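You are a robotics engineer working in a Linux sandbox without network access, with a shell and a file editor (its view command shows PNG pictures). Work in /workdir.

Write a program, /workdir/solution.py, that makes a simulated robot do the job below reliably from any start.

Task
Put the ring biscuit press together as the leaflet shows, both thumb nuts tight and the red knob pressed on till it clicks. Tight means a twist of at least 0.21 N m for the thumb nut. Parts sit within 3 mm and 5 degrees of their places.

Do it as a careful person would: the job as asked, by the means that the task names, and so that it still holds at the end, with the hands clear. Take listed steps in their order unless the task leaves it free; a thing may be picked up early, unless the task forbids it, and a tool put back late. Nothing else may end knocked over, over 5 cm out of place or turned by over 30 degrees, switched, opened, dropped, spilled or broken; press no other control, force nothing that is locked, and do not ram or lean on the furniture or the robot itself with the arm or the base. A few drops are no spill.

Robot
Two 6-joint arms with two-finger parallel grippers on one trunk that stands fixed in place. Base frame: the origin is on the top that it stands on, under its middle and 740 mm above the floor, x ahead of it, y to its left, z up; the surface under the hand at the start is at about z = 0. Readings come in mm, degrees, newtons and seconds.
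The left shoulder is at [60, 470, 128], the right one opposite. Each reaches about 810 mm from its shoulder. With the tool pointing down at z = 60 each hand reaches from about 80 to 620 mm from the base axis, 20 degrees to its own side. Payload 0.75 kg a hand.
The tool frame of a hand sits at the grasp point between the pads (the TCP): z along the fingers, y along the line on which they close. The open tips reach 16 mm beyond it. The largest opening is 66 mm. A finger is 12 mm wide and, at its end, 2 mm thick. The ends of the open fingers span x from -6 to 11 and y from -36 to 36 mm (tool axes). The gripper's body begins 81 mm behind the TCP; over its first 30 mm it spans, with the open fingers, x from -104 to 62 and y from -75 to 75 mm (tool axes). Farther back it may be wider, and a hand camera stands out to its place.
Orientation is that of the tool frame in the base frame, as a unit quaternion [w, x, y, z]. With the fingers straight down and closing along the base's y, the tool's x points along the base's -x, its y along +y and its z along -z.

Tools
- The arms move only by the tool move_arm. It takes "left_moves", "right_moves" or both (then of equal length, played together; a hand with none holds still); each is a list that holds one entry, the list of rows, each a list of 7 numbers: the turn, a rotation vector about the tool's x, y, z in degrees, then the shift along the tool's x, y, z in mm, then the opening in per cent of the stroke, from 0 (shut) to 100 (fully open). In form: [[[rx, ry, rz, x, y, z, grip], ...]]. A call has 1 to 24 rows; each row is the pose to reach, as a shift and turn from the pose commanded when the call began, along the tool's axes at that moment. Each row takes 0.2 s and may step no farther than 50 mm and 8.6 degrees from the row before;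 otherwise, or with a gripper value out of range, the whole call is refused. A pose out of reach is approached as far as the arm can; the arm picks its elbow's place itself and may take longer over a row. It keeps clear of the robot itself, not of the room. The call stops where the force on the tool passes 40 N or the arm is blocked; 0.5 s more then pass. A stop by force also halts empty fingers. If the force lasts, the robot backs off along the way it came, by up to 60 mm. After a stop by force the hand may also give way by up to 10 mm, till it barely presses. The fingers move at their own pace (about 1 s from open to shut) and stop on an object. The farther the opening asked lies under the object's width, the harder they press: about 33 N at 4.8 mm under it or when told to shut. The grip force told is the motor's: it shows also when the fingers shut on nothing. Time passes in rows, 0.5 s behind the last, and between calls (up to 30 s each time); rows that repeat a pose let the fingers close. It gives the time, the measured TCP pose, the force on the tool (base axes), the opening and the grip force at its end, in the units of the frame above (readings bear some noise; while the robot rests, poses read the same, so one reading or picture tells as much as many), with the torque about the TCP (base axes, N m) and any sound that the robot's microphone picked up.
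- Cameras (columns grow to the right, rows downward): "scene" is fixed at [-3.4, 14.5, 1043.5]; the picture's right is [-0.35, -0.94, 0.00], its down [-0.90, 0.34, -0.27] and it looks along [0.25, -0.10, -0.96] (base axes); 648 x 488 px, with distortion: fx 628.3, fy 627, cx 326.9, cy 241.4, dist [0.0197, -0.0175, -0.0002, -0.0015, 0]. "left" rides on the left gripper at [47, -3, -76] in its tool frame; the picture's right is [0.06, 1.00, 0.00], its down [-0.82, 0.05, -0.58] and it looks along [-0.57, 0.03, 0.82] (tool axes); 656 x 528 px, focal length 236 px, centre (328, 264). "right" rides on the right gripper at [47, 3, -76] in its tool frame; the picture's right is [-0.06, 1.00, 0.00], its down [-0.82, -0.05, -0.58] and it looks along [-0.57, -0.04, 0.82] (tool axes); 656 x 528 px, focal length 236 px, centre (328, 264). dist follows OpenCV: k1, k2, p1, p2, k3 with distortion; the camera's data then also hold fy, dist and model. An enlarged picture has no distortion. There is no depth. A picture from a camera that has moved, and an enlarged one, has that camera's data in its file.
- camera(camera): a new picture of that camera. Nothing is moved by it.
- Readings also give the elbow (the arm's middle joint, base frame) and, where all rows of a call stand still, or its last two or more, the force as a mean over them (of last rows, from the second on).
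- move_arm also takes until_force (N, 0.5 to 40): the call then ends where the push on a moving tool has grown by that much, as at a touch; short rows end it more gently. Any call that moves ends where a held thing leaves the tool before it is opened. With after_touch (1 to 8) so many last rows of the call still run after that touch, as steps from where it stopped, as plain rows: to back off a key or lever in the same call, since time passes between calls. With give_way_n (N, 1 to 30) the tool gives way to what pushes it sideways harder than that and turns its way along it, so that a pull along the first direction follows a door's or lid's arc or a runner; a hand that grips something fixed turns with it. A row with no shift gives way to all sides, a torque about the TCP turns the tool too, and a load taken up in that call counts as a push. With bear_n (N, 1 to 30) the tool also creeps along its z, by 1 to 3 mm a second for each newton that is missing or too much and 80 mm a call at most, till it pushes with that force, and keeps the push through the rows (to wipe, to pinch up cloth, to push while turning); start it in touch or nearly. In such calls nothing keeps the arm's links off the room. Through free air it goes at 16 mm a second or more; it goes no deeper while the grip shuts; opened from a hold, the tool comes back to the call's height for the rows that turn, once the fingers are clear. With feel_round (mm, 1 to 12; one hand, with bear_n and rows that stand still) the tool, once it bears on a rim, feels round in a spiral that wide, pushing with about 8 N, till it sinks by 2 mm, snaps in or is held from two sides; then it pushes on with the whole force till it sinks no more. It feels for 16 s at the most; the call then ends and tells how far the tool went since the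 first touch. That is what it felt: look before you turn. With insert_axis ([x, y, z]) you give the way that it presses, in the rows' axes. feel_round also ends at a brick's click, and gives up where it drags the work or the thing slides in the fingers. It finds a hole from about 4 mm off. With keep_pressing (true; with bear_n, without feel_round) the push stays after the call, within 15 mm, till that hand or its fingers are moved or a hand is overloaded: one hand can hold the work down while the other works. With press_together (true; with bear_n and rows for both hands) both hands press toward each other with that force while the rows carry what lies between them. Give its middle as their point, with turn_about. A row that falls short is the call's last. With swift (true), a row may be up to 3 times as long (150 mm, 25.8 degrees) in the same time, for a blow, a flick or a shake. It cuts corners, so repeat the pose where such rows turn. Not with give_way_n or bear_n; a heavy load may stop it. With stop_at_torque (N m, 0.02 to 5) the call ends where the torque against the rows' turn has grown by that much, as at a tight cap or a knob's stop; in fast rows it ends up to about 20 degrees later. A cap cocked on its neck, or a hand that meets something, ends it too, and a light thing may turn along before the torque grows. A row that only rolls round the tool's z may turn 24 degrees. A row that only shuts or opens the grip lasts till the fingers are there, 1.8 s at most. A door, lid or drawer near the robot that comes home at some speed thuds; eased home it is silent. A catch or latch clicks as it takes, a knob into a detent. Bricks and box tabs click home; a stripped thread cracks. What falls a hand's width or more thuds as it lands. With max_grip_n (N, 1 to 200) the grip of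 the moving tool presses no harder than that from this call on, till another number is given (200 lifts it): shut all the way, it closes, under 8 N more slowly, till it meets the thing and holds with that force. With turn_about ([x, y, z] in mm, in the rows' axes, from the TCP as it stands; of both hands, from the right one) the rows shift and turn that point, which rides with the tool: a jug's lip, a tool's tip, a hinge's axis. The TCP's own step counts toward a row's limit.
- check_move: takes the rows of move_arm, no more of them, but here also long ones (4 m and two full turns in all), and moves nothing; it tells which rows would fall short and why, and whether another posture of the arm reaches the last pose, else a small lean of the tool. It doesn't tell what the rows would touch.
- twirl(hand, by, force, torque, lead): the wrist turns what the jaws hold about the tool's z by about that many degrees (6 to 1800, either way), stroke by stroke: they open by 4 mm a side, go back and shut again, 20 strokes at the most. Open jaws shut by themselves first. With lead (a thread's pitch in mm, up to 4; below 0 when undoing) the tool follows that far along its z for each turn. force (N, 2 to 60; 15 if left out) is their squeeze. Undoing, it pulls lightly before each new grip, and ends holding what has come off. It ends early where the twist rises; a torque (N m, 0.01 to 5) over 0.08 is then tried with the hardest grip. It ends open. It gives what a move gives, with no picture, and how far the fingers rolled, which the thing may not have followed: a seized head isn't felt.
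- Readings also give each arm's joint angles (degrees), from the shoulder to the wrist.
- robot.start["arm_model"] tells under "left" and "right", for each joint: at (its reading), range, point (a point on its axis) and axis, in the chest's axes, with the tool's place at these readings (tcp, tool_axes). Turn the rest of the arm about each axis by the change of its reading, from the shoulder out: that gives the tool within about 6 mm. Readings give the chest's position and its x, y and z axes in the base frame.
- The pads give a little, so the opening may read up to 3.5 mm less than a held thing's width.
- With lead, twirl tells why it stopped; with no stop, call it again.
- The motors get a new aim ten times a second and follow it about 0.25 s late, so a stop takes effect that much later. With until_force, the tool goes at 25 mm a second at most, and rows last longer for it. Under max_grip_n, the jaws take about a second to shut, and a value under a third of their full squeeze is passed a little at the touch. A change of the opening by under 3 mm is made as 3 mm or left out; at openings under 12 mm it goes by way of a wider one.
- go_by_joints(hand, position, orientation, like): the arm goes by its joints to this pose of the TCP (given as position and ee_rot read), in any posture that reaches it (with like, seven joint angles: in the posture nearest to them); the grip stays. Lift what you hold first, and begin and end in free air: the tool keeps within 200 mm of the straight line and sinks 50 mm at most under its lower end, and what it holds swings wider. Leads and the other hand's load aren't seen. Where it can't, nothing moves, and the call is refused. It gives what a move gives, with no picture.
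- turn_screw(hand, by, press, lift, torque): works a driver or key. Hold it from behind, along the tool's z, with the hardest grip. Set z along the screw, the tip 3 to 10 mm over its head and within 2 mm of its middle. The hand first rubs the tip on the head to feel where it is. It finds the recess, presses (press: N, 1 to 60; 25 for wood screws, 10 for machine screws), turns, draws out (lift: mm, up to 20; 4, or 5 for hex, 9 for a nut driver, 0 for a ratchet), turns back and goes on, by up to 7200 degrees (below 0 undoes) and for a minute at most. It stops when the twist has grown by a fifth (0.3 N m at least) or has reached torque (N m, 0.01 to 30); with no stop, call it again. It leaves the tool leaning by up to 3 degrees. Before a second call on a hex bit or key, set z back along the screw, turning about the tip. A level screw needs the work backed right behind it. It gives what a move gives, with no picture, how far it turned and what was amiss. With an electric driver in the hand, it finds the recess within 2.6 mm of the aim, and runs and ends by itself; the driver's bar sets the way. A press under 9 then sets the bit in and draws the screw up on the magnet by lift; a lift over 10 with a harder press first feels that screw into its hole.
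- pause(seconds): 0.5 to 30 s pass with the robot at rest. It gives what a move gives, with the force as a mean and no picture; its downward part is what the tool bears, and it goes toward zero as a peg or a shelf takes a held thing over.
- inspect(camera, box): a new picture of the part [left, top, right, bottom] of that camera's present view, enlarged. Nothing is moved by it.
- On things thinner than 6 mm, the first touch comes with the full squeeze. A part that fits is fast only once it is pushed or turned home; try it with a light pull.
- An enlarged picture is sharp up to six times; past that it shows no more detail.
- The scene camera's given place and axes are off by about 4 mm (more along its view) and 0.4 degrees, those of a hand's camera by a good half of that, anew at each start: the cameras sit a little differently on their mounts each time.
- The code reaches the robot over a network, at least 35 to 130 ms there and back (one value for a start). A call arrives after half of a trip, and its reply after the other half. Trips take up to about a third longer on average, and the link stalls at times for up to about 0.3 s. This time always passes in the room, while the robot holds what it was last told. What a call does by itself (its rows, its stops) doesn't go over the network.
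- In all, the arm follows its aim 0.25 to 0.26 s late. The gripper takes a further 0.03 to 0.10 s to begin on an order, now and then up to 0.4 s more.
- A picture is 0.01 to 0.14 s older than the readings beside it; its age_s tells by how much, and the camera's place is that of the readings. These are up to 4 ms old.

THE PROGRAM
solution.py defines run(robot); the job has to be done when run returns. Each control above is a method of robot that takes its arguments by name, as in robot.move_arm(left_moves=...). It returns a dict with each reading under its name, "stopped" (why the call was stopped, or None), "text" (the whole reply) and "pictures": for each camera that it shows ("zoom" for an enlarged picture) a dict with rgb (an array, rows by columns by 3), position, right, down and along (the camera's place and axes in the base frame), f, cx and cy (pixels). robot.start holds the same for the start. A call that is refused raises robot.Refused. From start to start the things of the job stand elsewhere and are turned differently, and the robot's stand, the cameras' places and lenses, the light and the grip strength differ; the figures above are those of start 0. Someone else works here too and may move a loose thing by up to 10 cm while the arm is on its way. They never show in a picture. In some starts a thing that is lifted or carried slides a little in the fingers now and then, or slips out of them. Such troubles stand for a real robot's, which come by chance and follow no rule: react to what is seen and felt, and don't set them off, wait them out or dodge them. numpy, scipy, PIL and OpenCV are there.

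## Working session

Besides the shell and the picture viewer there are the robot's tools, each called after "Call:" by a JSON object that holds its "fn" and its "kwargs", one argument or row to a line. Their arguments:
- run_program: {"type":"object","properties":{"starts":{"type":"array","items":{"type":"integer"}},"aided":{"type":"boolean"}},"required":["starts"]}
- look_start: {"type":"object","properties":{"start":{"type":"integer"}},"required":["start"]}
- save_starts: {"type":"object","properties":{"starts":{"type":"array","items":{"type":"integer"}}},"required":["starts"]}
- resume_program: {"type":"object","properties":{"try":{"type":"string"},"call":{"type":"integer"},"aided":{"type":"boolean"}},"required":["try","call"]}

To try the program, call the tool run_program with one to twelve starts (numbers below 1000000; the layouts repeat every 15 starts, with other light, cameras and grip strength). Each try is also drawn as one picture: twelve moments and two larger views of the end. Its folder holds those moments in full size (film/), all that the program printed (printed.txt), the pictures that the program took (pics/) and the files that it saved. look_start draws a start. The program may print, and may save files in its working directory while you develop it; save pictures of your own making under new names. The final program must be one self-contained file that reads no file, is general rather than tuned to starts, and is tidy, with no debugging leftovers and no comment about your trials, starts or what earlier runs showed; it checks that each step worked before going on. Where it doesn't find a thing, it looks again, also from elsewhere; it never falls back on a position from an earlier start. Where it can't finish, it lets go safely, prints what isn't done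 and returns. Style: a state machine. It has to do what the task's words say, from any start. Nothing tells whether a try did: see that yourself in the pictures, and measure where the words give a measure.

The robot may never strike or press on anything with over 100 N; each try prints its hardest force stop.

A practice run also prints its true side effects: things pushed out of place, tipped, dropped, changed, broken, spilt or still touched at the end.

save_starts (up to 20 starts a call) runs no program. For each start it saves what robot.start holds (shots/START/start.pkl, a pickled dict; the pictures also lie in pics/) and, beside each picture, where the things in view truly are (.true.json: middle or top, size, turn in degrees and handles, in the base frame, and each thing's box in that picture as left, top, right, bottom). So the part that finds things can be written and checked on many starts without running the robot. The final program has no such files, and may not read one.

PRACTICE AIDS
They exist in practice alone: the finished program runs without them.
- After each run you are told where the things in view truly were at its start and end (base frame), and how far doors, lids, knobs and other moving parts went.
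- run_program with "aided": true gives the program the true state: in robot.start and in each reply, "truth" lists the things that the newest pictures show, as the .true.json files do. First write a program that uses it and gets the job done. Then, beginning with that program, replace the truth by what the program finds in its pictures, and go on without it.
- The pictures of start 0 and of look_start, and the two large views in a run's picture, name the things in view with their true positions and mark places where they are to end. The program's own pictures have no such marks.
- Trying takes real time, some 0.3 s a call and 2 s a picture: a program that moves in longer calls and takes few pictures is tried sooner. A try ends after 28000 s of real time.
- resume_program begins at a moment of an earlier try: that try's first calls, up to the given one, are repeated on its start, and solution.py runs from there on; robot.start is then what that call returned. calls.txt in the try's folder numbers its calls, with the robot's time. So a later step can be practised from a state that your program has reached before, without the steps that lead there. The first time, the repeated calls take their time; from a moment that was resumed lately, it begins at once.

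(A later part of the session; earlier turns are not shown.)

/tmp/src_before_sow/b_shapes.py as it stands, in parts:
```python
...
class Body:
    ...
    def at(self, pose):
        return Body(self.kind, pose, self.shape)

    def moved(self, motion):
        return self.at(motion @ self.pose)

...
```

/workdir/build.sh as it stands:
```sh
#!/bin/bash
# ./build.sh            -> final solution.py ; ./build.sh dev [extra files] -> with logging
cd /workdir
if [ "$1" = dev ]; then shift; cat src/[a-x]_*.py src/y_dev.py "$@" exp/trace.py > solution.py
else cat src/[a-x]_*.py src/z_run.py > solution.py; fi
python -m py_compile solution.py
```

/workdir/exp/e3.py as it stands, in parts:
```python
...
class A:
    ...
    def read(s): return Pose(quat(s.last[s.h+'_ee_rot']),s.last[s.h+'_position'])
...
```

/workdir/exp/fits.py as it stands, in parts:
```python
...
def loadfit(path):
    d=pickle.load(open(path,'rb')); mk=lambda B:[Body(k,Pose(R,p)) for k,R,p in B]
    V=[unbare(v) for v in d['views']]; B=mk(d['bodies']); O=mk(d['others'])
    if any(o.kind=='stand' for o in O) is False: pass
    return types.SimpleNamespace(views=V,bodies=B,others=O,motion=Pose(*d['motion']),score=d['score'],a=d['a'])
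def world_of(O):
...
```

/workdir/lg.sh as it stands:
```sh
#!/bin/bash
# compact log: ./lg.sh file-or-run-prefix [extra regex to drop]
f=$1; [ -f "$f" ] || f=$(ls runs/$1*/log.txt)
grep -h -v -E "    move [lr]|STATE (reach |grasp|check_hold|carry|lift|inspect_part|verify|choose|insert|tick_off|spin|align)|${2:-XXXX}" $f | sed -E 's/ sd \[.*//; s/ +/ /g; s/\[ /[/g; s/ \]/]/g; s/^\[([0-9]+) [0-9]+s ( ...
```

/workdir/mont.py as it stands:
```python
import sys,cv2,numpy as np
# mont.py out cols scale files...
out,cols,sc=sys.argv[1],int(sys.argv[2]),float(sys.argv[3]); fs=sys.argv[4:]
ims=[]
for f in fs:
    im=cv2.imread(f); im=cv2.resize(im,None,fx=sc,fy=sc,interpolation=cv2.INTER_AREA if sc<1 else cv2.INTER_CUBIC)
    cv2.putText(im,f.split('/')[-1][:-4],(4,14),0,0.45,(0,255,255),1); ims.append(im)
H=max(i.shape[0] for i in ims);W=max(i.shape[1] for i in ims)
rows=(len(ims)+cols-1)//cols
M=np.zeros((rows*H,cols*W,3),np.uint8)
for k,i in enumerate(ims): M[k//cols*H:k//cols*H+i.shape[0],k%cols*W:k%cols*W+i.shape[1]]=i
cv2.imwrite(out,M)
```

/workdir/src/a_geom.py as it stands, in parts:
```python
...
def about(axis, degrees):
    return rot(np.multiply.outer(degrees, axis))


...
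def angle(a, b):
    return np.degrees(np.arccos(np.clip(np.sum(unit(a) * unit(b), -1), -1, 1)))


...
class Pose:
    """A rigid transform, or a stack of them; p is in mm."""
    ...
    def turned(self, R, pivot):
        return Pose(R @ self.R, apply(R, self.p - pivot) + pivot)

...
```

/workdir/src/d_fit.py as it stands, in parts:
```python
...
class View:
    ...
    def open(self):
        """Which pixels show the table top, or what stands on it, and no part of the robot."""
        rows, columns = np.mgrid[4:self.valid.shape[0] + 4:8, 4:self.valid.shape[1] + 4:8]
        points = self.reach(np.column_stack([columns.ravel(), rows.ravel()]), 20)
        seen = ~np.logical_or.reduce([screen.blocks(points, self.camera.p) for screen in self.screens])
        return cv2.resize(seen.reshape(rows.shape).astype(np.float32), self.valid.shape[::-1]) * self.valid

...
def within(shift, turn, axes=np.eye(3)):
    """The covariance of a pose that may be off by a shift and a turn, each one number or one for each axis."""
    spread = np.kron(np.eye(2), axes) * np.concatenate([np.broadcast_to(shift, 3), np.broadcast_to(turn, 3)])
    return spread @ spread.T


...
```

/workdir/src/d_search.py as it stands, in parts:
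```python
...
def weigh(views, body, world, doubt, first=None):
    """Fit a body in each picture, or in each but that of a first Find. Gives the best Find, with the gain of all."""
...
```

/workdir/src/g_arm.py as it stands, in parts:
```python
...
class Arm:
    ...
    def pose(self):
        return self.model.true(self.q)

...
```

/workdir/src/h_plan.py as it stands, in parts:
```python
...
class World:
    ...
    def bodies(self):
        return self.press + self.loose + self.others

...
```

```bash
cd /workdir && cat src/y_dev.py; cat exp/trace.py; cat exp/fits.py
```

```text
# ---------------------------------------------------------------- DEV ONLY
import pickle, time, os, sys, traceback, functools, base64, zlib
np.set_printoptions(precision=2, suppress=True, linewidth=200)
DEV = dict(n=0, calls=0, clock=0.0, t0=time.time(), truth=None, state='')
NAMES = {'press stand': 'stand', 'catch dish': 'dish', 'wide yoke': 'yoke', 'die cup': 'cup', 'ring die': 'die', 'dough barrel': 'barrel', 'plunger': 'plunger',
         'spacer sleeve': 'sleeve', 'narrow bridge': 'bridge', 'thumb nut': 'nut', 'palm knob': 'knob', 'draining board': 'board', 'peg board': 'board', 'press leaflet': 'leaflet'}
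def log(*a):
    with open('log.txt', 'a') as f: print('[%d %.0fs %.0f]' % (DEV['calls'], DEV['clock'], time.time() - DEV['t0']), *a, file=f)
_call = Rig.call
def call(self, name, **kw):
    r = _call(self, name, **kw); DEV['calls'] += 1
    if 'clock' in r: DEV['clock'] = r['clock']
    if r.get('truth'): DEV['truth'] = r['truth']
    if name != 'inspect':
        with open('moves.txt', 'a') as f: print(DEV['calls'], DEV['state'], {k: v for k, v in kw.items() if 'moves' not in k}, [len(v[0]) for k, v in kw.items() if 'moves' in k], r['text'].replace('\n', ' | '), file=f)
        if r['stopped']: log('STOPPED', r['stopped'])
        for k in r:
            if 'sound' in k or 'heard' in k:
                if r[k]: log('SOUND', k, r[k])
    return r
Rig.call = call
_send = Arm.send
def send(self, commands, *a, **kw):
    q0, s0, t0 = self.q.copy(), joints_for(self.shoulder, self.sent), DEV['clock']
    s = _send(self, commands, *a, **kw)
    with open('ctl.pkl', 'ab') as f: pickle.dump(dict(side=self.side, q0=q0, s0=s0, rows=joints_for(self.shoulder, commands), q=self.q.copy(), F=self.force, T=self.torque, t0=t0, t=DEV['clock'], stopped=s, held=self.held and self.held.kind, state=DEV['state'], kw=kw, lag=self.lag.copy()), f)
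    return s
Arm.send = send
_follow = Arm.follow
def follow(self, rows, *a, **kw):
    s = _follow(self, rows, *a, **kw); T = rows[-1]
    log('   move', self.side[0], len(rows), 'to', T(PAD), 'err', self.pose(PAD) - T(PAD), rotvec(self.pose.R @ T.R.T), 'F', self.force, 'w %.1f' % self.width)
    return s
Arm.follow = follow
_snap = Rig.snap
def snap(self, arm, *a, **kw):
    DEV['truth'] = None
    v = _snap(self, arm, *a, **kw); DEV['n'] += 1; v.tag = DEV['n']; v.who = arm.side if arm else 'scene'
    T = DEV['truth']; T = T['things'] if isinstance(T, dict) else T or []
    for t in T: DEV.setdefault('known', {}).setdefault(NAMES.get(t['name']), []).append((DEV['calls'], t))
    return v
Rig.snap = snap
def overlay(view, bodies, others):
    im = (255 * (view.rgb[:, :, ::-1] / 255.) ** 0.75).astype(np.uint8).copy()
    for u in view.outline(bodies, others, step=7)[1]: cv2.circle(im, (int(u[0] * 16), int(u[1] * 16)), 14, (255, 0, 255), -1, cv2.LINE_AA, 4)
    return im
def bare(v):
    return dict(jpg=cv2.imencode('.jpg', v.rgb, [cv2.IMWRITE_JPEG_QUALITY, 98, cv2.IMWRITE_JPEG_SAMPLING_FACTOR, cv2.IMWRITE_JPEG_SAMPLING_FACTOR_444])[1], valid=cv2.imencode('.png', v.valid)[1], R=v.camera.R, p=v.camera.p, f=v.f, c=v.centre, screens=[(s.pose.R, s.pose.p, s.shape.hull.points) if isinstance(s, Body) else (s.centres, s.radii) for s in v.screens if not any(s is b for b in FIXTURES)], tag=v.tag, who=v.who)
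_locate = locate
def locate(views, bodies, others=(), *a, **kw):
    f = _locate(views, bodies, others, *a, **kw)
    if not views or not hasattr(views[0], 'tag') or DEV.get('quiet'): return f
    moved = [b.moved(f.motion) for b in bodies]; c = f.pivot if f.pivot is not None else bodies[0].middle
    name = 'f%03d_%s_%s' % (views[0].tag, DEV['state'], bodies[0].kind)
    log('  fit', name, [v.who for v in views], 'score %.2f n %d' % (f.score, f.count), 'shift', f.motion(c) - c, 'turn', rotvec(f.motion.R), 'sd', None if f.doubt is None else np.sqrt(np.diag(f.doubt)))
    T = [t for n, t in DEV.get('known', {}).get(bodies[0].kind, []) if n > DEV['calls'] - len(views) - 1]
    if T and bodies[0].kind != 'stand':
        t = min(T, key=lambda t: norm(t['centre'] - moved[0].middle)); log('      truth', t['centre'], 'tilt', t['tilt'], 'yaw', t['yaw'], 'mine-truth', moved[0].middle - t['centre'], 'tilt %.1f' % angle(moved[0].pose.axis, Z))
    cv2.imwrite(name + '.jpg', np.hstack([cv2.resize(overlay(v, moved, others), (int(v.rgb.shape[1] * 528 / v.rgb.shape[0]), 528)) for v in views]))
    pk = lambda B: [(b.kind, b.pose.R, b.pose.p) for b in B if b.kind in SHAPES]
    pickle.dump(dict(views=[bare(v) for v in views], bodies=pk(bodies), others=pk(others), a=a, kw=kw, motion=(f.motion.R, f.motion.p), score=f.score), open(name + '.pkl', 'wb'))
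    return f
_learn = ArmModel.learn
def learn(self, q, fit):
    T = fit.motion.inv() @ self.true(q)
    with open('model.pkl', 'ab') as f: pickle.dump((self.shoulder, q, T.R, T.p, fit.pivot, fit.doubt), f)
    _learn(self, q, fit)
ArmModel.learn = learn
def truth_body(t):
    k = NAMES[t['name']]; b = Body(k, Pose()); R = about(Z, t['yaw'] + (90 if k == 'leaflet' else 0))
    if k in ('stand', 'board', 'leaflet'): return b.at(Pose(R, [*t['centre'][:2], 0]))
    return b.at(Pose(R, np.array(t['centre']) - R @ b.centre))
class Saver(pickle.Pickler):
    def persistent_id(self, o):
        if o is DEV.get('robot'): return ('robot',)
        if isinstance(o, type) and o.__name__ in globals() and globals()[o.__name__] is o and o.__name__ != 'Rotation': return ('class', o.__name__)
        if isinstance(o, (Shape, Hull)):
            for k, s in SHAPES.items():
                if o is s: return ('shape', k)
class Loader(pickle.Unpickler):
    def persistent_load(self, i): return DEV['robot'] if i[0] == 'robot' else globals()[i[1]] if i[0] == 'class' else SHAPES[i[1]]
def describe(b):
    return '%s %s tilt %.0f' % (b.kind, b.middle.round(), angle(b.pose.axis, Z))
def against_truth(world):
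    out = []
    for b in world.bodies:
        T = [t for n, t in DEV.get('known', {}).get(b.kind, [])]
        t = min(T, key=lambda t: norm(t['centre'] - b.middle), default=None)
        out.append(describe(b) + ('' if t is None or b.kind not in KINDS else ' (e%.0f t%.0f)' % (norm(t['centre'] - b.middle), t.get('tilt', 0))))
    log('  world:', '; '.join(out))
_take_stock = Job.take_stock
def take_stock(self, views):
    _take_stock(self, views); against_truth(self.world)
    for v in views:
        if not hasattr(v, 'tag'): continue
        im = v.rgb[:, :, ::-1].copy()
        for b in self.world.bodies:
            for u in v.outline([b], [o for o in self.world.bodies if o is not b], 4)[1]: cv2.circle(im, (int(u[0]), int(u[1])), 1 + im.shape[1] // 1000, (255, 0, 255), -1)
        cv2.imwrite('stock_%03d_%s.jpg' % (v.tag, v.who), im)
        pickle.dump(bare(v), open('stock_%03d_%s.pkl' % (v.tag, v.who), 'wb'))
Job.take_stock = take_stock
def quietly(fn):
    def w(*a, **kw):
        DEV['quiet'] = DEV.get('quiet', 0) + 1
        try: return fn(*a, **kw)
        finally: DEV['quiet'] -= 1
    return w
_find, _weigh = quietly(find), weigh
def find(views, kind, *a, **kw):
    f = _find(views, kind, *a, **kw)
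    log('  find', kind, None if f is None else '%s q %.2f g %.1f %s' % (describe(f.body), f.quality, f.gain, getattr(f.view, 'who', '')))
    return f
def weigh(views, body, *a, **kw):
    f = (_weigh if len(views) == 1 else quietly(_weigh))(views, body, *a, **kw)
    if not DEV.get('quiet'): log('  weigh', describe(f.body), 'q %.2f g %.1f' % (f.quality, f.gain))
    return f
def traced(name):
    fn = getattr(Job, name)
    @functools.wraps(fn)
    def w(self, *a):
        DEV['state'] = name; log('STATE', name, self.step)
        if name in CHECKPOINTS:
            with open('ck_%03d_%s.pkl' % (DEV['calls'], name), 'wb') as f: Saver(f).dump(self)
        try: r = fn(self, *a)
        except Trouble as e: log('TROUBLE', name, e); raise
        except Exception: log('FAULT', traceback.format_exc()); raise
        if name == 'choose' and r == self.reach:
            g = self.grip; put = g.target @ g.in_hand.inv()
            log('  plan', describe(g.part), g.arm.side, 'seat' if g.goal.seat else 'ASIDE tilt %.0f' % angle(g.target.axis, Z), 'cost %.1f' % g.cost, 'pad', g.in_hand.local(PAD), 'lean %.0f' % angle(g.in_hand.axis, -Z), 'pick q', joints_for(g.arm.shoulder, g.pick).round(), 'put q', joints_for(g.arm.shoulder, put).round(), 'at', g.target.p)
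        if name in ('align', 'check_hold') and self.arm.held: log('  in hand: pad', self.arm.held.pose.local(PAD), 'axis', self.arm.held.pose.axis)
        if name in ('verify',) and self.step in self.world.placed: b = self.world.placed[self.step]; log('  placed', self.world.stand.pose.local(b.pose.p), 'tilt %.1f' % angle(b.pose.axis, Z))
        if name == 'reach_nut': t = self.turning; log('  turning', t.arm.side, 'lean', t.lean, 'first', t.first, 'arc', t.arc)
        if name in ('spin', 'tighten'): log('  turned', self.turned[self.step], 'twist %.2f' % self.twist(), np.array(self.twists))
        return r
    setattr(Job, name, w)
_pass_gate = Job.pass_gate
def pass_gate(self, gate, offset):
    r = _pass_gate(self, gate, offset); log('  gate', gate, 'offset', offset, 'height %.1f' % self.height(), r); return r
Job.pass_gate = pass_gate
CHECKPOINTS = ('choose', 'carry', 'reach_nut', 'press_knob', 'tighten', 'recover', 'survey', 'align')
for _n in 'rise survey audit back_out search choose tick_off reach inspect_part grasp lift check_hold carry set_aside put_down align insert verify reach_nut spin tighten check_nut press_knob recover finish'.split(): traced(_n)
def run(robot):
    DEV['robot'] = robot
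    try:
        if 'RESUME' in globals():
            job = Loader(open(RESUME, 'rb')).load(); DEV['calls'] = int(os.path.basename(RESUME).split('_')[1])
            job.rise = getattr(job, globals().get('RESUME_AT') or os.path.basename(RESUME)[:-4].split('_', 2)[2])
        else: job = Job(robot)
        job.run()
    except Exception:
        log(traceback.format_exc()); print(traceback.format_exc()[-600:])
    log('END cpu %.0f' % time.process_time())
# helpers to replay saved fits
exec(open('/workdir/exp/ck.py').read())
G['DEV']['quiet']=1
def unbare(d):
    rgb=cv2.imdecode(d['jpg'],cv2.IMREAD_COLOR); valid=cv2.imdecode(d['valid'],0)
    S=[Body('finger',Pose(s[0],s[1]),Hull(s[2],beyond=-10)) if len(s)==3 else Balls(*s) for s in d['screens']]
    v=View(rgb,Pose(d['R'],d['p']),d['f'],d['c'],S+[b for b in FIXTURES if b.distance(d['p'])>60],valid); v.who=d['who']; v.tag=d['tag']; return v
def loadfit(path):
    d=pickle.load(open(path,'rb')); mk=lambda B:[Body(k,Pose(R,p)) for k,R,p in B]
    V=[unbare(v) for v in d['views']]; B=mk(d['bodies']); O=mk(d['others'])
    if any(o.kind=='stand' for o in O) is False: pass
    return types.SimpleNamespace(views=V,bodies=B,others=O,motion=Pose(*d['motion']),score=d['score'],a=d['a'])
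def world_of(O):
    w=World()
    for i,b in enumerate(O):
        if b.kind=='stand': w.stand=b
        elif b.kind not in KINDS: w.others.append(b)
        elif w.stand and w.on_stand(b) and angle(b.pose.axis,Z)<4 and abs(b.pose.p[2]-KINDS[b.kind].seat)<9: w.placed[(b.kind,i)]=b
        else: w.loose.append(b)
    return w
```

```bash
cd /workdir && ls runs/025_start71 | grep -E "^f1(0[6-9]|1[0-9]|2[0-2]).*jpg"; python mont.py view/m.png 3 0.7 runs/025_start71/f117_inspect_part_nut.jpg runs/025_start71/f118_check_hold_nut.jpg runs/025_start71/f103_inspect_part_nut.jpg; W=220 ./lg.sh 025_start71 | sed -n '518,533p'
```

```text
f106_align_nut.jpg
f106_align_stand.jpg
f107_align_stand.jpg
f108_verify_nut.jpg
f108_verify_stand.jpg
f109_verify_stand.jpg
f110_reach_nut_stand.jpg
f111_check_nut_nut.jpg
f111_check_nut_stand.jpg
f112_check_nut_stand.jpg
f113_survey_stand.jpg
f114_survey_stand.jpg
f115_survey_stand.jpg
f117_inspect_part_nut.jpg
f118_check_hold_nut.jpg
f119_align_nut.jpg
f119_align_stand.jpg
f120_align_stand.jpg
f121_verify_nut.jpg
f121_verify_stand.jpg
f122_verify_stand.jpg
529 2254 weigh board [254 -228 5] tilt 0 q 0.91 g 12.9
529 2255 weigh knob [264 -319 25] tilt 5 q 0.59 g 2.8
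529 2264 find nut nut [410 148 9] tilt 5 q 0.66 g 2.9 scene
529 2265 world: stand [258 45 100] tilt 0; dish [258 46 28] tilt 0 (e5 t0); yoke [257 45 80] tilt 0 (e5 t0); cup [258 45 83] tilt 0 (e4 t0); die [258 46 90] tilt 1 (e5 t0); barrel [258 45 124] tilt 0 (e3 t0); plunger [25
529 2266 STATE audit ('nut', 1)
529 2266 STATE search ('nut', 1)
529 2268 plan nut [410 148 9] tilt 5 left seat cost 0.1 pad [-0 0 12] lean 23 pick q [-47 20 108 21 30 -31] put q [-67 18 72 -1 68 4] at [262.61 -16.77 189]
532 2291 fit f117_inspect_part_nut ['left'] score 0.52 n 260 shift [1.79 0.05 -4.18] turn [-3.18 5.64 -0.01]
532 2291 truth [416.0, 145.0, 8.0] tilt 180 yaw 155.0 mine-truth [-4.47 3.5 -3.34] tilt 1.2
532 2291 weigh nut [412 149 5] tilt 1 q 0.49 g 1.9
532 2293 find nut nut [410 149 8] tilt 4 q 0.53 g 1.3 left
538 2306 fit f118_check_hold_nut ['left'] score 0.46 n 183 shift [0.17 -0.04 -0.44] turn [-0.56 0.46 0.01]
538 2306 truth [415.0, 147.0, 52.0] tilt 179 yaw 155.0 mine-truth [-2.85 3.35 -4.28] tilt 2.1
538 2307 fit f118_check_hold_nut ['left'] score 0.46 n 182 shift [0.44 -0.1 6.3] turn [-0.43 0.25 0.01]
538 2307 truth [415.0, 147.0, 52.0] tilt 179 yaw 155.0 mine-truth [-2.61 3.23 -4.54] tilt 1.9
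538 2307 fit f118_check_hold_nut ['left'] score 0.34 n 271 shift [-5.72 3.01 -4.35] turn [0.62 1.14 0.05][ WARN:0@0.064] global loadsave.cpp:275 findDecoder imread_('runs/025_start71/f103_inspect_part_nut.jpg'): can't open/read file: check file path/integrity
Traceback (most recent call last):
  File "/workdir/mont.py", line 6, in <module>
    im=cv2.imread(f); im=cv2.resize(im,None,fx=sc,fy=sc,interpolation=cv2.INTER_AREA if sc<1 else cv2.INTER_CUBIC)
                         ~~~~~~~~~~^^^^^^^^^^^^^^^^^^^^^^^^^^^^^^^^^^^^^^^^^^^^^^^^^^^^^^^^^^^^^^^^^^^^^^^^^^^^^^^
cv2.error: OpenCV(4.12.0) /io/opencv/modules/imgproc/src/resize.cpp:4208: error: (-215:Assertion failed) !ssize.empty() in function 'resize'
```

```bash
cd /workdir && cat src/d_fit.py src/b_shapes.py
```

```text
# ---------------------------------------------------------------- pictures and edge fitting

EDGE, BINS = 0.09, 8


def bins_of(across, down):
    return np.round(np.arctan2(down, across) * (BINS / np.pi)) % BINS


def packed(shares):
    """Shares from 0 to 1 as bytes, to keep large pictures small in memory."""
    return cv2.convertScaleAbs(shares, alpha=255)


class View:
    """A pinhole picture; the camera pose's axes are the picture's right, down and viewing direction."""

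    def __init__(self, rgb, camera, f, centre, screens=(), valid=None):
        self.rgb, self.camera, self.f, self.centre = rgb, camera, f, np.array(centre, float)
        self.screens = list(screens)
        self.valid = np.ones(rgb.shape[:2], np.uint8) if valid is None else valid

    @cached_property
    def tone(self):
        """The picture on a scale where dark and bright edges count alike."""
        return cv2.GaussianBlur(np.log(self.rgb.astype(np.float32) + 20), (0, 0), 0.7)

    @cached_property
    def maps(self):
        """How clear an edge there is at each pixel, for each direction of its normal; in five ever halved sizes."""
        xx, xy, yy = np.zeros((3, *self.valid.shape), np.float32)
        for colour in range(3):
            gx, gy = (cv2.Sobel(self.tone[..., colour], cv2.CV_32F, *order, scale=0.25) for order in ((1, 0), (0, 1)))
            xx, xy, yy = xx + gx * gx, xy + gx * gy, yy + gy * gy
        inner, maps = cv2.erode(self.valid, np.ones((5, 5), np.uint8)), []
        for c, s, _ in level(np.arange(BINS) * 180 / BINS).astype(np.float32):
            across = c * c * xx + 2 * c * s * xy + s * s * yy
            share = across / (xx + yy + 1e-9)
            maps.append(packed(across / (across + EDGE ** 2) * share * share * share) * inner)
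        sizes = [maps]
        for _ in range(4):
            sizes.append([cv2.dilate(each, np.ones((2, 2), np.uint8))[1::2, 1::2] for each in sizes[-1]])
        return [np.stack([cv2.GaussianBlur(each, (0, 0), 0.8) for each in maps]) for maps in sizes]

    @cached_property
    def paints(self):
        """How well each pixel fits each of the colours that things have."""
        red, green, blue = cv2.split(np.log(cv2.GaussianBlur(self.rgb, (0, 0), 1.0) + np.float32(8)))
        warm, cool = red - green, blue - green
        tint = np.hypot(warm - 0.02, cool + 0.06)
        ridge = cv2.morphologyEx(green + red, cv2.MORPH_TOPHAT, np.ones((7, 7), np.uint8))
        shine = cv2.dilate(ramp(ridge, 0.25, 0.6) * ramp(tint, 0.6, 0.4), np.ones((5, 5), np.uint8))
        ink = cv2.morphologyEx(green, cv2.MORPH_BLACKHAT, np.ones((9, 9), np.uint8))
        ink = cv2.blur(ramp(ink, 0.1, 0.3) * ramp(tint, 0.3, 0.2) * ramp(green + ink, 4.2, 4.5), (41, 41))
        paints = {'print': ramp(ink, 0.01, 0.05) * ramp(tint, 0.3, 0.2),
                  'green': ramp(-warm - cool, 0.3, 0.45) * ramp(-warm, 0.08, 0.18), 'red': ramp(warm, 0.5, 0.7),
                  'brass': ramp(cool, -0.54, -0.68) * ramp(np.abs(warm - 0.2), 0.45, 0.35),
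                  'blue': ramp(cool - warm, 0.2, 0.35) * ramp(cool, -0.05, 0.05),
                  'steel': np.maximum(shine, ramp(tint, 0.33, 0.23) * ramp(green, 3.9, 4.2)),
                  'white': ramp(tint, 0.24, 0.14) * ramp(green, 4.15, 4.45),
                  'black': ramp(tint, 0.35, 0.22) * ramp(green - max(np.median(green) - 4.7, 0), 4.4, 4.1)}
        return {name: packed(paint) for name, paint in paints.items()}

    def cast(self, poses, points):
        """Columns and rows of the same points at each of many poses."""
        lens = np.array([[self.f, 0, self.centre[0]], [0, self.f, self.centre[1]], [0, 0, 1]]) @ self.camera.R.T
        maps = lens @ np.concatenate([poses.R, (poses.p - self.camera.p)[..., None]], -1)
        ends = np.column_stack([points, np.ones(len(points))]).T
        u, v, depth = (maps.reshape(-1, 4).astype(np.float32) @ ends.astype(np.float32)).reshape(
            len(poses), 3, -1).swapaxes(0, 1)
        depth = np.maximum(depth, 1)
        return u / depth, v / depth

    @cached_property
    def open(self):
        """Which pixels show the table top, or what stands on it, and no part of the robot."""
        rows, columns = np.mgrid[4:self.valid.shape[0] + 4:8, 4:self.valid.shape[1] + 4:8]
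        points = self.reach(np.column_stack([columns.ravel(), rows.ravel()]), 20)
        seen = ~np.logical_or.reduce([screen.blocks(points, self.camera.p) for screen in self.screens])
        return cv2.resize(seen.reshape(rows.shape).astype(np.float32), self.valid.shape[::-1]) * self.valid

    def paint(self, name, bodies):
        """How well each pixel fits a colour, but for those that known parts, or the stand, account for."""
        paint = self.paints[name] * self.open / np.float32(255)
        for body in [body for body in bodies if body.kind in (*KINDS, 'stand')]:
            for solid in body.shape.solids[2 * (body.kind == 'stand' and name != 'green'):]:
                points = body.pose(solid.rims(1.5))
                if self.camera.local(points)[:, 2].min() > 20:
                    cv2.fillConvexPoly(paint, cv2.convexHull(np.int32(self.project(points))), 0.1)
        return paint

    def response(self, u, v, bins, blur):
        """How clear an edge there is within about blur pixels of each point, for a bin of its normal's direction."""
        halvings = int(np.clip(np.round(np.log2(blur)), 0, 4))
        maps = self.maps[halvings]
        u, v = (u + 0.5) / 2 ** halvings - 0.5, (v + 0.5) / 2 ** halvings - 0.5
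        u[(v < 0) | (v > maps.shape[1] - 1)] = -9
        v += bins * maps.shape[1]
        return cv2.remap(maps.reshape(-1, maps.shape[2]), u, v, cv2.INTER_NEAREST, borderValue=64) / np.float32(255)

    def project(self, points):
        local = self.camera.local(points)
        return self.centre + self.f * local[..., :2] / np.maximum(local[..., 2:], 1e-3)

    def reach(self, pixels, height):
        """Where the lines of sight through pixels come down to a height."""
        rays = np.column_stack([(pixels - self.centre) / self.f, np.ones(len(pixels))]) @ self.camera.R.T
        return self.camera.p + rays * (self.camera.p[2] - height) / np.maximum(-rays[:, 2:], 1e-3)

    def hidden(self, points, bodies):
        """Which points lie behind one of the bodies or the arms."""
        return np.logical_or.reduce([body.blocks(points, self.camera.p) for body in [*bodies, *self.screens]]
                                    + [~self.inside(self.project(points))])

    def inside(self, pixels, margin=2):
        size = np.array(self.valid.shape[::-1])
        within = np.all((pixels >= margin) & (pixels < size - 1 - margin), -1)
        index = np.clip(pixels, 0, size - 1).astype(int)
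        return within & (self.valid[index[..., 1], index[..., 0]] > 0)

    def scale(self, point):
        """Millimetres to the pixel at a point."""
        return max(self.camera.local(point)[2], 20.0) / self.f

    def outline(self, bodies, others=(), step=5.0):
        """Visible edge points of bodies: their places, pixels and normals in the picture."""
        eye, found = self.camera.p, []
        for body in bodies:
            spacing = max(step * self.scale(body.middle), 0.5)
            points, tangents, outs = body.shape.edges(body.pose.local(eye), spacing)
            found.append((body.pose(points), tangents @ body.pose.R.T, outs @ body.pose.R.T))
        points, tangents, outs = [np.concatenate(part) for part in zip(*found)]
        keep = self.inside(self.project(points)) & (self.camera.local(points)[:, 2] > 10)
        points, tangents, lifted = points[keep], tangents[keep], (points + 0.25 * outs)[keep]
        for body in [*bodies, *others, *self.screens]:
            keep = ~body.blocks(lifted, eye)
            points, tangents, lifted = points[keep], tangents[keep], lifted[keep]
        pixels = self.project(points)
        along = unit(self.project(points + 0.05 * tangents) - pixels)
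        return points, pixels, np.stack([-along[:, 1], along[:, 0]], 1)

    def slopes(self, points, normals, pivot):
        """How far edge points move along their normals in the picture with a shift and a turn about a pivot."""
        local = self.camera.local(points)
        slope = np.column_stack([normals, -np.sum(normals * local[:, :2], 1) / local[:, 2]])
        pull = (slope * self.f / local[:, 2:]) @ self.camera.R.T
        return np.hstack([pull, np.radians(np.cross(points - pivot, pull))])

    def contrast(self, pixels, normals, reach):
        """Edge strength along each normal, at offsets -reach ... reach pixels."""
        offsets = np.arange(-reach - 1, reach + 2, dtype=float)
        line = pixels[:, None] + normals[:, None] * offsets[None, :, None]
        along = np.stack([normals[:, 1], -normals[:, 0]], 1)[:, None]
        tone = sum(cv2.remap(self.tone, (line + along * t).astype(np.float32), None, cv2.INTER_LINEAR,
                             borderMode=cv2.BORDER_REPLICATE) for t in (-1.5, 0, 1.5)) / 3
        return np.linalg.norm(tone[:, 2:] - tone[:, :-2], axis=2) * self.inside(line[:, 1:-1], 1)

    def match(self, pixels, normals, spread):
        """For each edge point the offset to the likeliest edge in the picture, and how clear that edge is."""
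        reach = int(np.ceil(2.2 * spread)) + 2
        strength = self.contrast(pixels, normals, reach)
        before, here, after = strength[:, :-2], strength[:, 1:-1], strength[:, 2:]
        peak = (here >= before) & (here > after)
        offsets = np.arange(1 - reach, reach) + 0.5 * (after - before) / np.maximum(2 * here - before - after, 1e-6)
        clear = np.where(peak, here ** 2 / (here ** 2 + EDGE ** 2), 0)
        best = np.argmax(clear * np.exp(-0.5 * (np.where(peak, offsets, 0) / spread) ** 2), 1)
        rows = np.arange(len(pixels))
        return np.where(peak[rows, best], offsets[rows, best], 0), clear[rows, best]


class Fit:
    """A rigid motion that lays bodies on their edges in pictures. The score is the share of edge points that agree;
    doubt is the covariance of the shift (mm) and turn (degrees) at the pivot."""

    def __init__(self, motion=Pose(), score=0.0, count=0, doubt=None, pivot=None):
        self.motion, self.score, self.count, self.doubt, self.pivot = motion, score, count, doubt, pivot
        self.worth = score * count / (count + 20)


def within(shift, turn, axes=np.eye(3)):
    """The covariance of a pose that may be off by a shift and a turn, each one number or one for each axis."""
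    spread = np.kron(np.eye(2), axes) * np.concatenate([np.broadcast_to(shift, 3), np.broadcast_to(turn, 3)])
    return spread @ spread.T


def motion_of(change, pivot):
    return Pose().turned(rot(change[..., 3:]), pivot).shifted(change[..., :3])


def change_of(motion, pivot):
    return np.concatenate([motion(pivot) - pivot, rotvec(motion.R)])


def refine(views, bodies, others, doubt, pivot, motion=Pose(), spreads=(3, 2, 1.5, 1, 1)):
    """Refine the common pose of bodies, beginning at a motion; spreads are the search widths in pixels."""
    prior, fit = np.linalg.inv(doubt), Fit()
    for spread in spreads:
        moved, centre, seen = [body.moved(motion) for body in bodies], motion(pivot), []
        for view in views:
            points, pixels, normals = view.outline(moved, others)
            if len(points):
                seen.append((view.slopes(points, normals, centre), *view.match(pixels, normals, spread)))
        if sum(len(part[1]) for part in seen) < 12:
            return Fit()
        slopes, offsets, clear = [np.concatenate(part) for part in zip(*seen)]
        so_far, change = change_of(motion, pivot), np.zeros(6)
        for _ in range(4):
            weights = clear / (1 + ((offsets - slopes @ change) / (0.6 * spread)) ** 2) ** 2 / (2 + 2 * spread ** 2)
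            normal = (slopes.T * weights) @ slopes + prior
            change = np.linalg.solve(normal, slopes.T @ (weights * offsets) - prior @ so_far)
        motion = motion_of(change, centre) @ motion
        agree = clear * np.exp(-0.5 * ((offsets - slopes @ change) / 0.9) ** 2)
        fit = Fit(motion, float(agree.mean()), len(agree), np.linalg.inv(normal), pivot)
    return fit


def locate(views, bodies, others, doubt, pivot=None):
    """Fit bodies whose pose is in doubt: a swarm of poses is bred on ever finer edge maps, and its best are refined."""
    pivot = bodies[0].middle if pivot is None else pivot
    outlines = [(view, *outline) for view in views for outline in [view.outline(bodies, others)] if len(outline[0])]
    count = sum(len(points) for _, points, _, _ in outlines)
    if count < 12:
        return Fit()
    slopes = np.vstack([view.slopes(points, normals, pivot) for view, points, _, normals in outlines])
    metric, prior, skip = slopes.T @ slopes / count, np.linalg.inv(doubt), count // 200 + 1
    random, swarm = np.random.default_rng(0), np.zeros((1, 6))
    blur = np.sqrt(np.trace(metric @ doubt))
    jitter = 1.5 * doubt
    for blur in np.geomspace(np.clip(blur / 2.5, 1.5, 16), 1.2, 6):
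        young = swarm[random.integers(len(swarm), size=1200)]
        swarm = np.vstack([swarm, young + random.normal(size=young.shape) @ np.linalg.cholesky(jitter).T])
        motions = motion_of(swarm, pivot)
        scores = sum(view.response(*view.cast(motions, points[::skip]), bins_of(*normals[::skip].T), blur).sum(1)
                     for view, points, _, normals in outlines) * skip / count
        swarm = swarm[np.argsort(0.004 * np.sum(swarm @ prior * swarm, 1) - scores)[:40]]
        jitter = np.linalg.inv(2 * prior + 2 * metric / blur ** 2)
    starts = [np.zeros(6)]
    for change in swarm:
        if all((change - start) @ metric @ (change - start) > 2 for start in starts) and len(starts) < 4:
            starts.append(change)
    fits = [refine(views, bodies, others, doubt, pivot, motion_of(start, pivot)) for start in starts]
    return max(fits, key=lambda fit: fit.worth)


def relocate(views, body, others, doubt, guesses, expected):
    """Fit a body from other guesses at its motion. The expected fit stands unless one of these is clearly better."""
    best, bar = expected, expected.worth + 0.06
    for guess in guesses:
        fit = locate(views, [body.moved(guess)], others, doubt)
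        if fit.worth > bar:
            best, bar, fit.motion = fit, fit.worth, fit.motion @ guess
    return best


# ---------------------------------------------------------------- shapes

def slab(start, step, low, high):
    """Where rays start + t * step lie between two bounds, as an interval of t."""
    step = np.where(np.abs(step) < 1e-9, 1e-9, step)
    a, b = (low - start) / step, (high - start) / step
    return np.minimum(a, b), np.maximum(a, b)


def disc(start, step, centre, radius):
    """Where rays lie within a circle of the xy plane, as an interval of t."""
    ox, oy = start[:, 0] - centre[0], start[:, 1] - centre[1]
    a = step[:, 0] ** 2 + step[:, 1] ** 2 + 1e-12
    b = (ox * step[:, 0] + oy * step[:, 1]) / a
    square = b * b - (ox * ox + oy * oy - radius * radius) / a
    root = np.sqrt(np.maximum(square, 0))
    return np.where(square > 0, -b - root, np.inf), np.where(square > 0, -b + root, -np.inf)


def line_points(a, b, out, spacing):
    count = max(int(norm(b - a) / spacing), 1)
    points = a + np.outer((np.arange(count) + 0.5) / count, b - a)
    return points, np.tile(unit(b - a), (count, 1)), np.tile(out, (count, 1))


class Solid:
    """An upright prism: a disc (size is its radius) or a rectangle (size: half sides), with round holes."""

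    def __init__(self, size, low, high, centre=(0, 0), holes=()):
        self.size, self.low, self.high = size, low, high
        self.centre, self.holes = np.array(centre, float), holes
        self.round = np.isscalar(size)

    def rims(self, spare):
        """Points round both ends, so much outside."""
        ring = level(np.arange(16) * 22.5)[:, :2] if self.round else np.array([(1, 1), (1, -1), (-1, -1), (-1, 1)])
        return np.array([(*(self.centre + (self.size + spare) * way), z) for way in ring
                         for z in (self.low - spare, self.high + spare)])

    def blocks(self, start, step):
        near, far = slab(start[:, 2], step[:, 2], self.low, self.high)
        spans = [disc(start, step, self.centre, self.size)] if self.round else [
            slab(start[:, i] - self.centre[i], step[:, i], -self.size[i], self.size[i]) for i in (0, 1)]
        for a, b in spans + [(0.0, 1.0)]:
            near, far = np.maximum(near, a), np.minimum(far, b)
        hit = near < far
        for centre, radius in self.holes:
            a, b = disc(start, step, centre, radius)
            hit &= ~((a <= near) & (b >= far))
        return hit

    def distance(self, points):
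        """Signed distance of points."""
        aside = points[..., :2] - self.centre
        up = np.maximum(self.low - points[..., 2], points[..., 2] - self.high)
        if self.round:
            sides = [np.hypot(aside[..., 0], aside[..., 1]) - self.size, up]
        else:
            sides = [np.abs(aside[..., 0]) - self.size[0], np.abs(aside[..., 1]) - self.size[1], up]
        for centre, radius in self.holes:
            sides[0] = np.maximum(sides[0], radius - norm(points[..., :2] - centre))
        return np.sqrt(sum(np.maximum(s, 0) ** 2 for s in sides)) + np.minimum(np.maximum.reduce(sides), 0)


class Shape:
    """The solids of a thing and the edges that it shows in a picture."""

    def __init__(self):
        self.solids, self.rings, self.walls, self.lines, self.fillets = [], [], [], [], []
        self.low, self.high = np.full(3, np.inf), np.full(3, -np.inf)

    def add(self, solid):
        self.solids.append(solid)
        self.low = np.minimum(self.low, [*(solid.centre - solid.size), solid.low])
        self.high = np.maximum(self.high, [*(solid.centre + solid.size), solid.high])

    def turned(self, profile, centre=(0, 0), smooth=()):
        """Add a turned body. The (radius, z) profile runs out along the bottom, up the outside and back in.
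        The corners listed in smooth show only where they are the outline."""
        points = np.array(profile, float)
        for i, point in enumerate(points):
            before, after = points[i - 1], points[(i + 1) % len(points)]
            normals = [unit([d[1], -d[0]]) for d in (point - before, after - point)]
            if point[0] > 0:
                self.rings.append((centre, point, normals, i in smooth))
            if normals[1][0] > 0.05:
                self.walls.append((centre, point, after, normals[1]))
        heights = np.unique(points[:, 1])
        for low, high in zip(heights, heights[1:]):
            radii = sorted(min(np.interp([low, high], *np.array(sorted([a[::-1], b[::-1]], key=tuple)).T))
                           for a, b in zip(points, np.roll(points, -1, 0))
                           if min(a[1], b[1]) <= low and max(a[1], b[1]) >= high)
            holes = [(centre, radii[0])] if radii[0] > 0 else []
            self.add(Solid(radii[-1], low, high, centre, holes))
        return self

    def plate(self, length, width, height, holes=(), fillet=0.0, feet=0.0):
        """Add a plate that stands on z = 0; holes are (x, radius) along its middle line."""
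        half, middle = np.array([length, width, height - feet]) / 2, Z * (height + feet) / 2
        for along in range(3):
            i, j = [k for k in range(3) if k != along]
            for a, b in ((1, 1), (1, -1), (-1, 1), (-1, -1)):
                first, second, reach = np.eye(3)[i] * a, np.eye(3)[j] * b, np.eye(3)[along] * (half - fillet)
                at = middle + (first + second) * (half - fillet)
                (self.fillets if fillet else self.lines).append((at - reach, at + reach, first, second, fillet))
        for x, radius in holes:
            for z, face in ((0, -1), (height, 1)):
                self.rings.append(((x, 0), np.array([radius, z]), [np.array([-1, 0]), np.array([0, face])], False))
        shave = 0.3 * fillet
        self.add(Solid(half[:2] - shave, 0, height - shave, holes=[((x, 0), r) for x, r in holes]))
        return self

    def edges(self, eye, spacing):
        """Points on the edges that face an eye, with their tangents and the directions out of the solid."""
        found = []
        for centre, (radius, z), normals, smooth in self.rings:
            count = max(int(2 * np.pi * radius / spacing), 10)
            turn = (np.arange(count) + 0.5) * 2 * np.pi / count
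            radial = np.stack([np.cos(turn), np.sin(turn), 0 * turn], 1)
            points = radial * radius + [centre[0], centre[1], z]
            faces = [radial * n[0] + Z * n[1] for n in normals]
            front = [np.sum(face * (eye - points), 1) > 0 for face in faces]
            keep = front[0] ^ front[1] if smooth else front[0] | front[1]
            tangents = np.stack([-radial[:, 1], radial[:, 0], 0 * turn], 1)
            found.append((points[keep], tangents[keep], unit(faces[0] + faces[1])[keep]))
        for centre, a, b, normal in self.walls:
            to_eye = eye - [centre[0], centre[1], a[1]]
            cosine = (a[0] - to_eye[2] * normal[1] / normal[0]) / max(np.hypot(*to_eye[:2]), 1e-6)
            if abs(cosine) < 1:
                for side in (1, -1):
                    radial = level(heading(to_eye) + side * np.degrees(np.arccos(cosine)))
                    ends = [radial * r + [centre[0], centre[1], z] for r, z in (a, b)]
                    found.append(line_points(*ends, radial * normal[0] + Z * normal[1], spacing))
        for a, b, first, second, _ in self.lines:
            if max(first @ (eye - a), second @ (eye - a)) > 0:
                found.append(line_points(a, b, unit(first + second), spacing))
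        for a, b, first, second, radius in self.fillets:
            u, v = first @ (eye - a), second @ (eye - a)
            if u * v < 0:
                out = unit(first * abs(v) + second * abs(u))
                found.append(line_points(a + radius * out, b + radius * out, out, spacing))
        return [np.concatenate(part) for part in zip(*found)]

    def blocks(self, start, step):
        return np.logical_or.reduce([solid.blocks(start, step) for solid in self.solids])

    def distance(self, points):
        return np.minimum.reduce([solid.distance(points) for solid in self.solids])


class Hull:
    """A convex shape. Of its outline, only what lies beyond a given z is taken for an edge."""

    def __init__(self, corners, beyond=-np.inf):
        self.hull, self.beyond = ConvexHull(corners), beyond
        self.planes = self.hull.equations
        self.low, self.high = self.hull.min_bound, self.hull.max_bound

    def edges(self, eye, spacing):
        front = self.planes[:, :3] @ eye + self.planes[:, 3] > 0
        found = []
        for face in np.flatnonzero(front):
            for k, beside in enumerate(self.hull.neighbors[face]):
                if not front[beside]:
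                    a, b = self.hull.points[np.delete(self.hull.simplices[face], k)]
                    found.append(line_points(a, b, unit(self.planes[face, :3] + self.planes[beside, :3]), spacing))
        points, tangents, outs = [np.concatenate(part) for part in zip(*found or [np.zeros((3, 0, 3))])]
        keep = points[:, 2] > self.beyond
        return points[keep], tangents[keep], outs[keep]

    def blocks(self, start, step):
        height, rate = start @ self.planes[:, :3].T + self.planes[:, 3], step @ self.planes[:, :3].T
        crossing = -height / np.where(np.abs(rate) < 1e-9, 1e-9, rate)
        near, far = np.where(rate < 0, crossing, 0).max(1), np.where(rate >= 0, crossing, 1).min(1)
        return np.maximum(near, 0) < np.minimum(far, 1)

    def distance(self, points):
        return (points @ self.planes[:, :3].T + self.planes[:, 3]).max(-1)


class Body:
    """A shape at a pose."""

    def __init__(self, kind, pose, shape=None):
        self.kind, self.pose, self.shape = kind, pose, shape or SHAPES[kind]
        self.centre = (self.shape.low + self.shape.high) / 2
        self.radius = norm(self.shape.high - self.centre)

    def at(self, pose):
        return Body(self.kind, pose, self.shape)

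    def moved(self, motion):
        return self.at(motion @ self.pose)

    def blocks(self, points, eye):
        """Which points the body hides from an eye."""
        rays, to_middle = eye - points, self.middle - points
        along = np.clip(np.sum(rays * to_middle, 1) / np.sum(rays * rays, 1), 0, 1)
        hidden = norm(to_middle - rays * along[:, None]) < self.radius
        if hidden.any():
            hidden[hidden] = self.shape.blocks(self.pose.local(points[hidden]), rays[hidden] @ self.pose.R)
        return hidden

    def distance(self, points):
        return self.shape.distance(self.pose.local(points))

    @property
    def middle(self):
        return self.pose(self.centre)
```

```bash
cd /workdir && python mont.py view/m.png 3 0.8 runs/025_start71/f117_inspect_part_nut.jpg runs/025_start71/f118_check_hold_nut.jpg $(ls runs/025_start71/f*inspect_part_nut.jpg | head -2) runs/025_start71/f121_verify_nut.jpg; ls runs/*/f*inspect_part_nut.pkl | wc -l
```

```text
93
```

View /workdir/view/m.png

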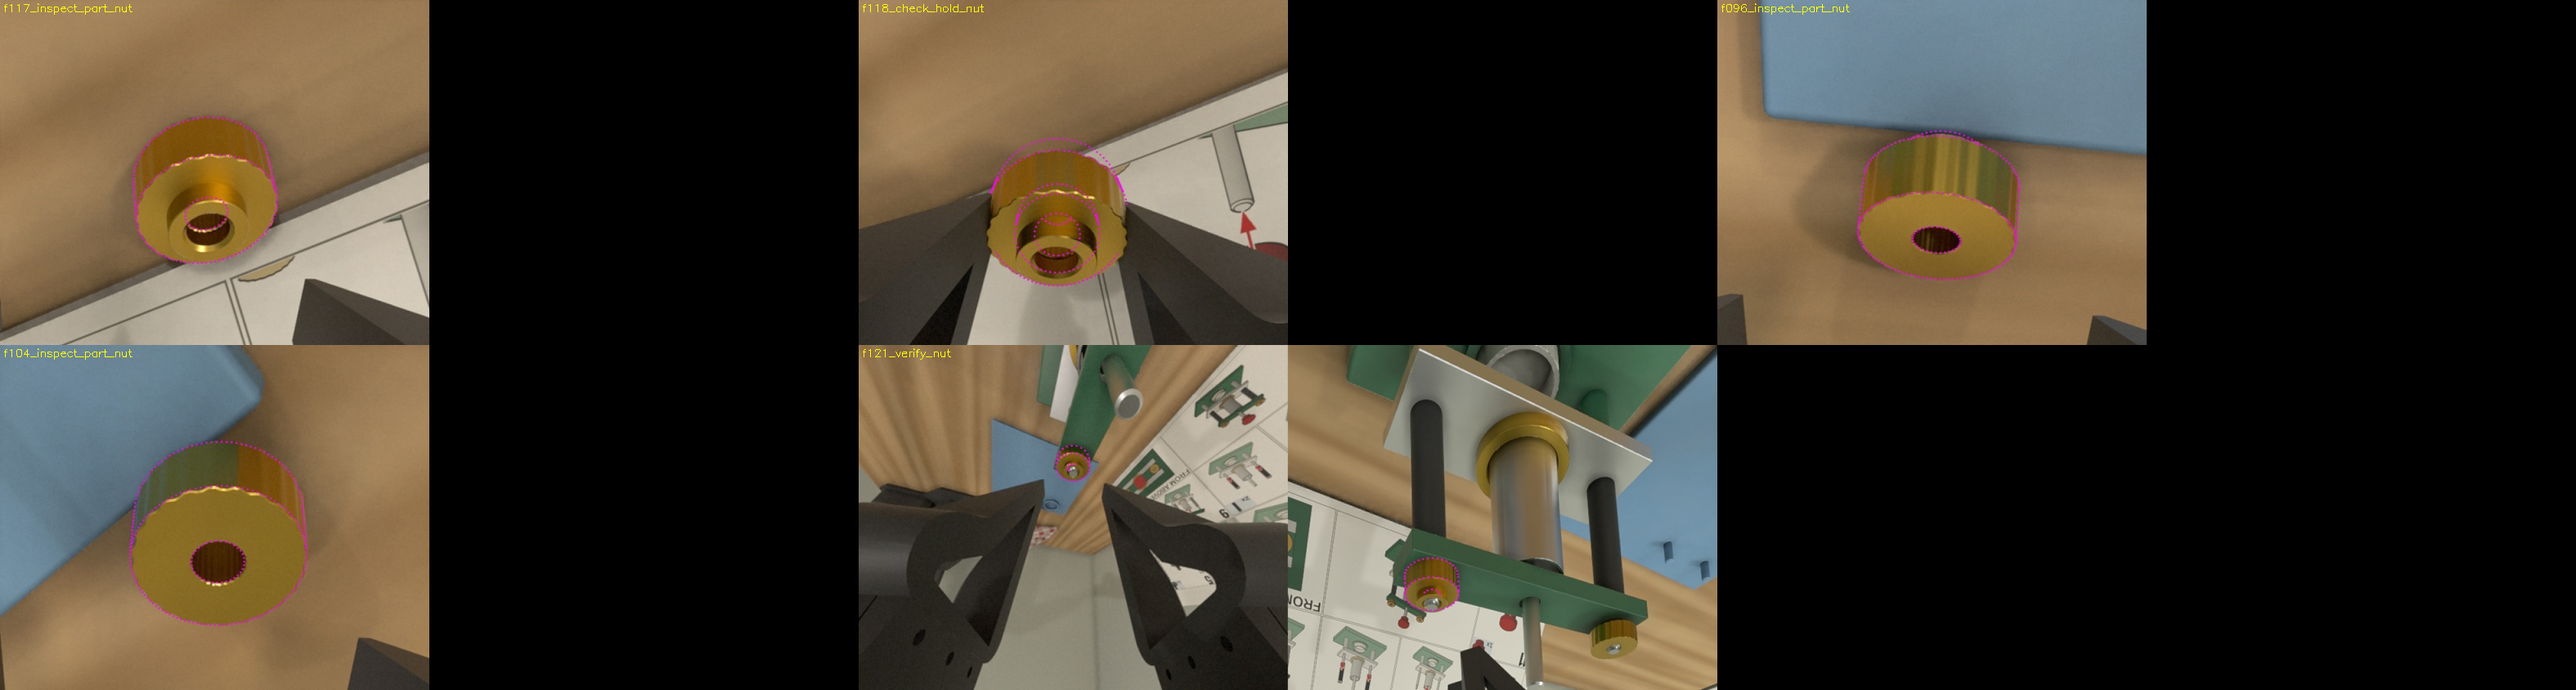

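```bash
cd /workdir && ./build.sh dev && cat exp/ck.py && cat > exp/t_nutflip.py <<'EOF'
exec(open('/workdir/exp/fits.py').read())
import glob,sys
files=sorted(glob.glob('runs/02[2-5]_*/f*inspect_part_nut.pkl'))
for p in files:
    f=loadfit(p); w=world_of(f.others); b=f.bodies[0].moved(f.motion)
    a=weigh(f.views,b,w,within(1.5,2))
    over=b.at(b.pose@Pose().turned(about(Y,180),10.85*Z))
    o=weigh(f.views,over,w,within(1.5,2))
    print(p[5:-21],'tilt %3.0f'%angle(b.pose.axis,Z),'q %.2f g %.1f | flipped q %.2f g %.1f'%(a.quality,a.gain,o.quality,o.gain), '<<<' if o.quality>a.quality-0.05 else '',flush=True)
EOF
export OMP_NUM_THREADS=1 OPENBLAS_NUM_THREADS=1; time python exp/t_nutflip.py
```

```text
import sys,os,types,time,glob,pickle
os.makedirs('/tmp/ck',exist_ok=True); os.chdir('/tmp/ck')
mod=types.ModuleType('sol'); sys.modules['sol']=mod; G=mod.__dict__
exec(compile(open('/workdir/solution.py').read(),'/workdir/solution.py','exec'),G)
globals().update({k:v for k,v in G.items() if not k.startswith('__')})
DEV['robot']=None
def load(run,name): return Loader(open(sorted(glob.glob('/workdir/runs/%s/ck_%s*.pkl'%(run,name)))[0],'rb')).load()
def worst(world,arm,tool,width,skip=(),held=None,balls=None):
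    c,r,m=arm_balls(arm.shoulder,Pose.join([tool]),width,held); s=((world.distances(c,skip,balls)-r)/m)[0]; i=np.argmin(s)
    b=min([b for b in world.bodies+FIXTURES if not any(b is o for o in skip)],key=lambda b:b.distance(c[0,i]))
    return 'slack %.2f room %.1f ball %s r%.0f at %s near %s %.1f'%(s[i],s[i]*m[i],tool.local(c[0,i]).round(),r[i],c[0,i].round(),b.kind,b.distance(c[0,i])-r[i])
real	0m1.312s
user	0m0.995s
sys	0m0.206s
```

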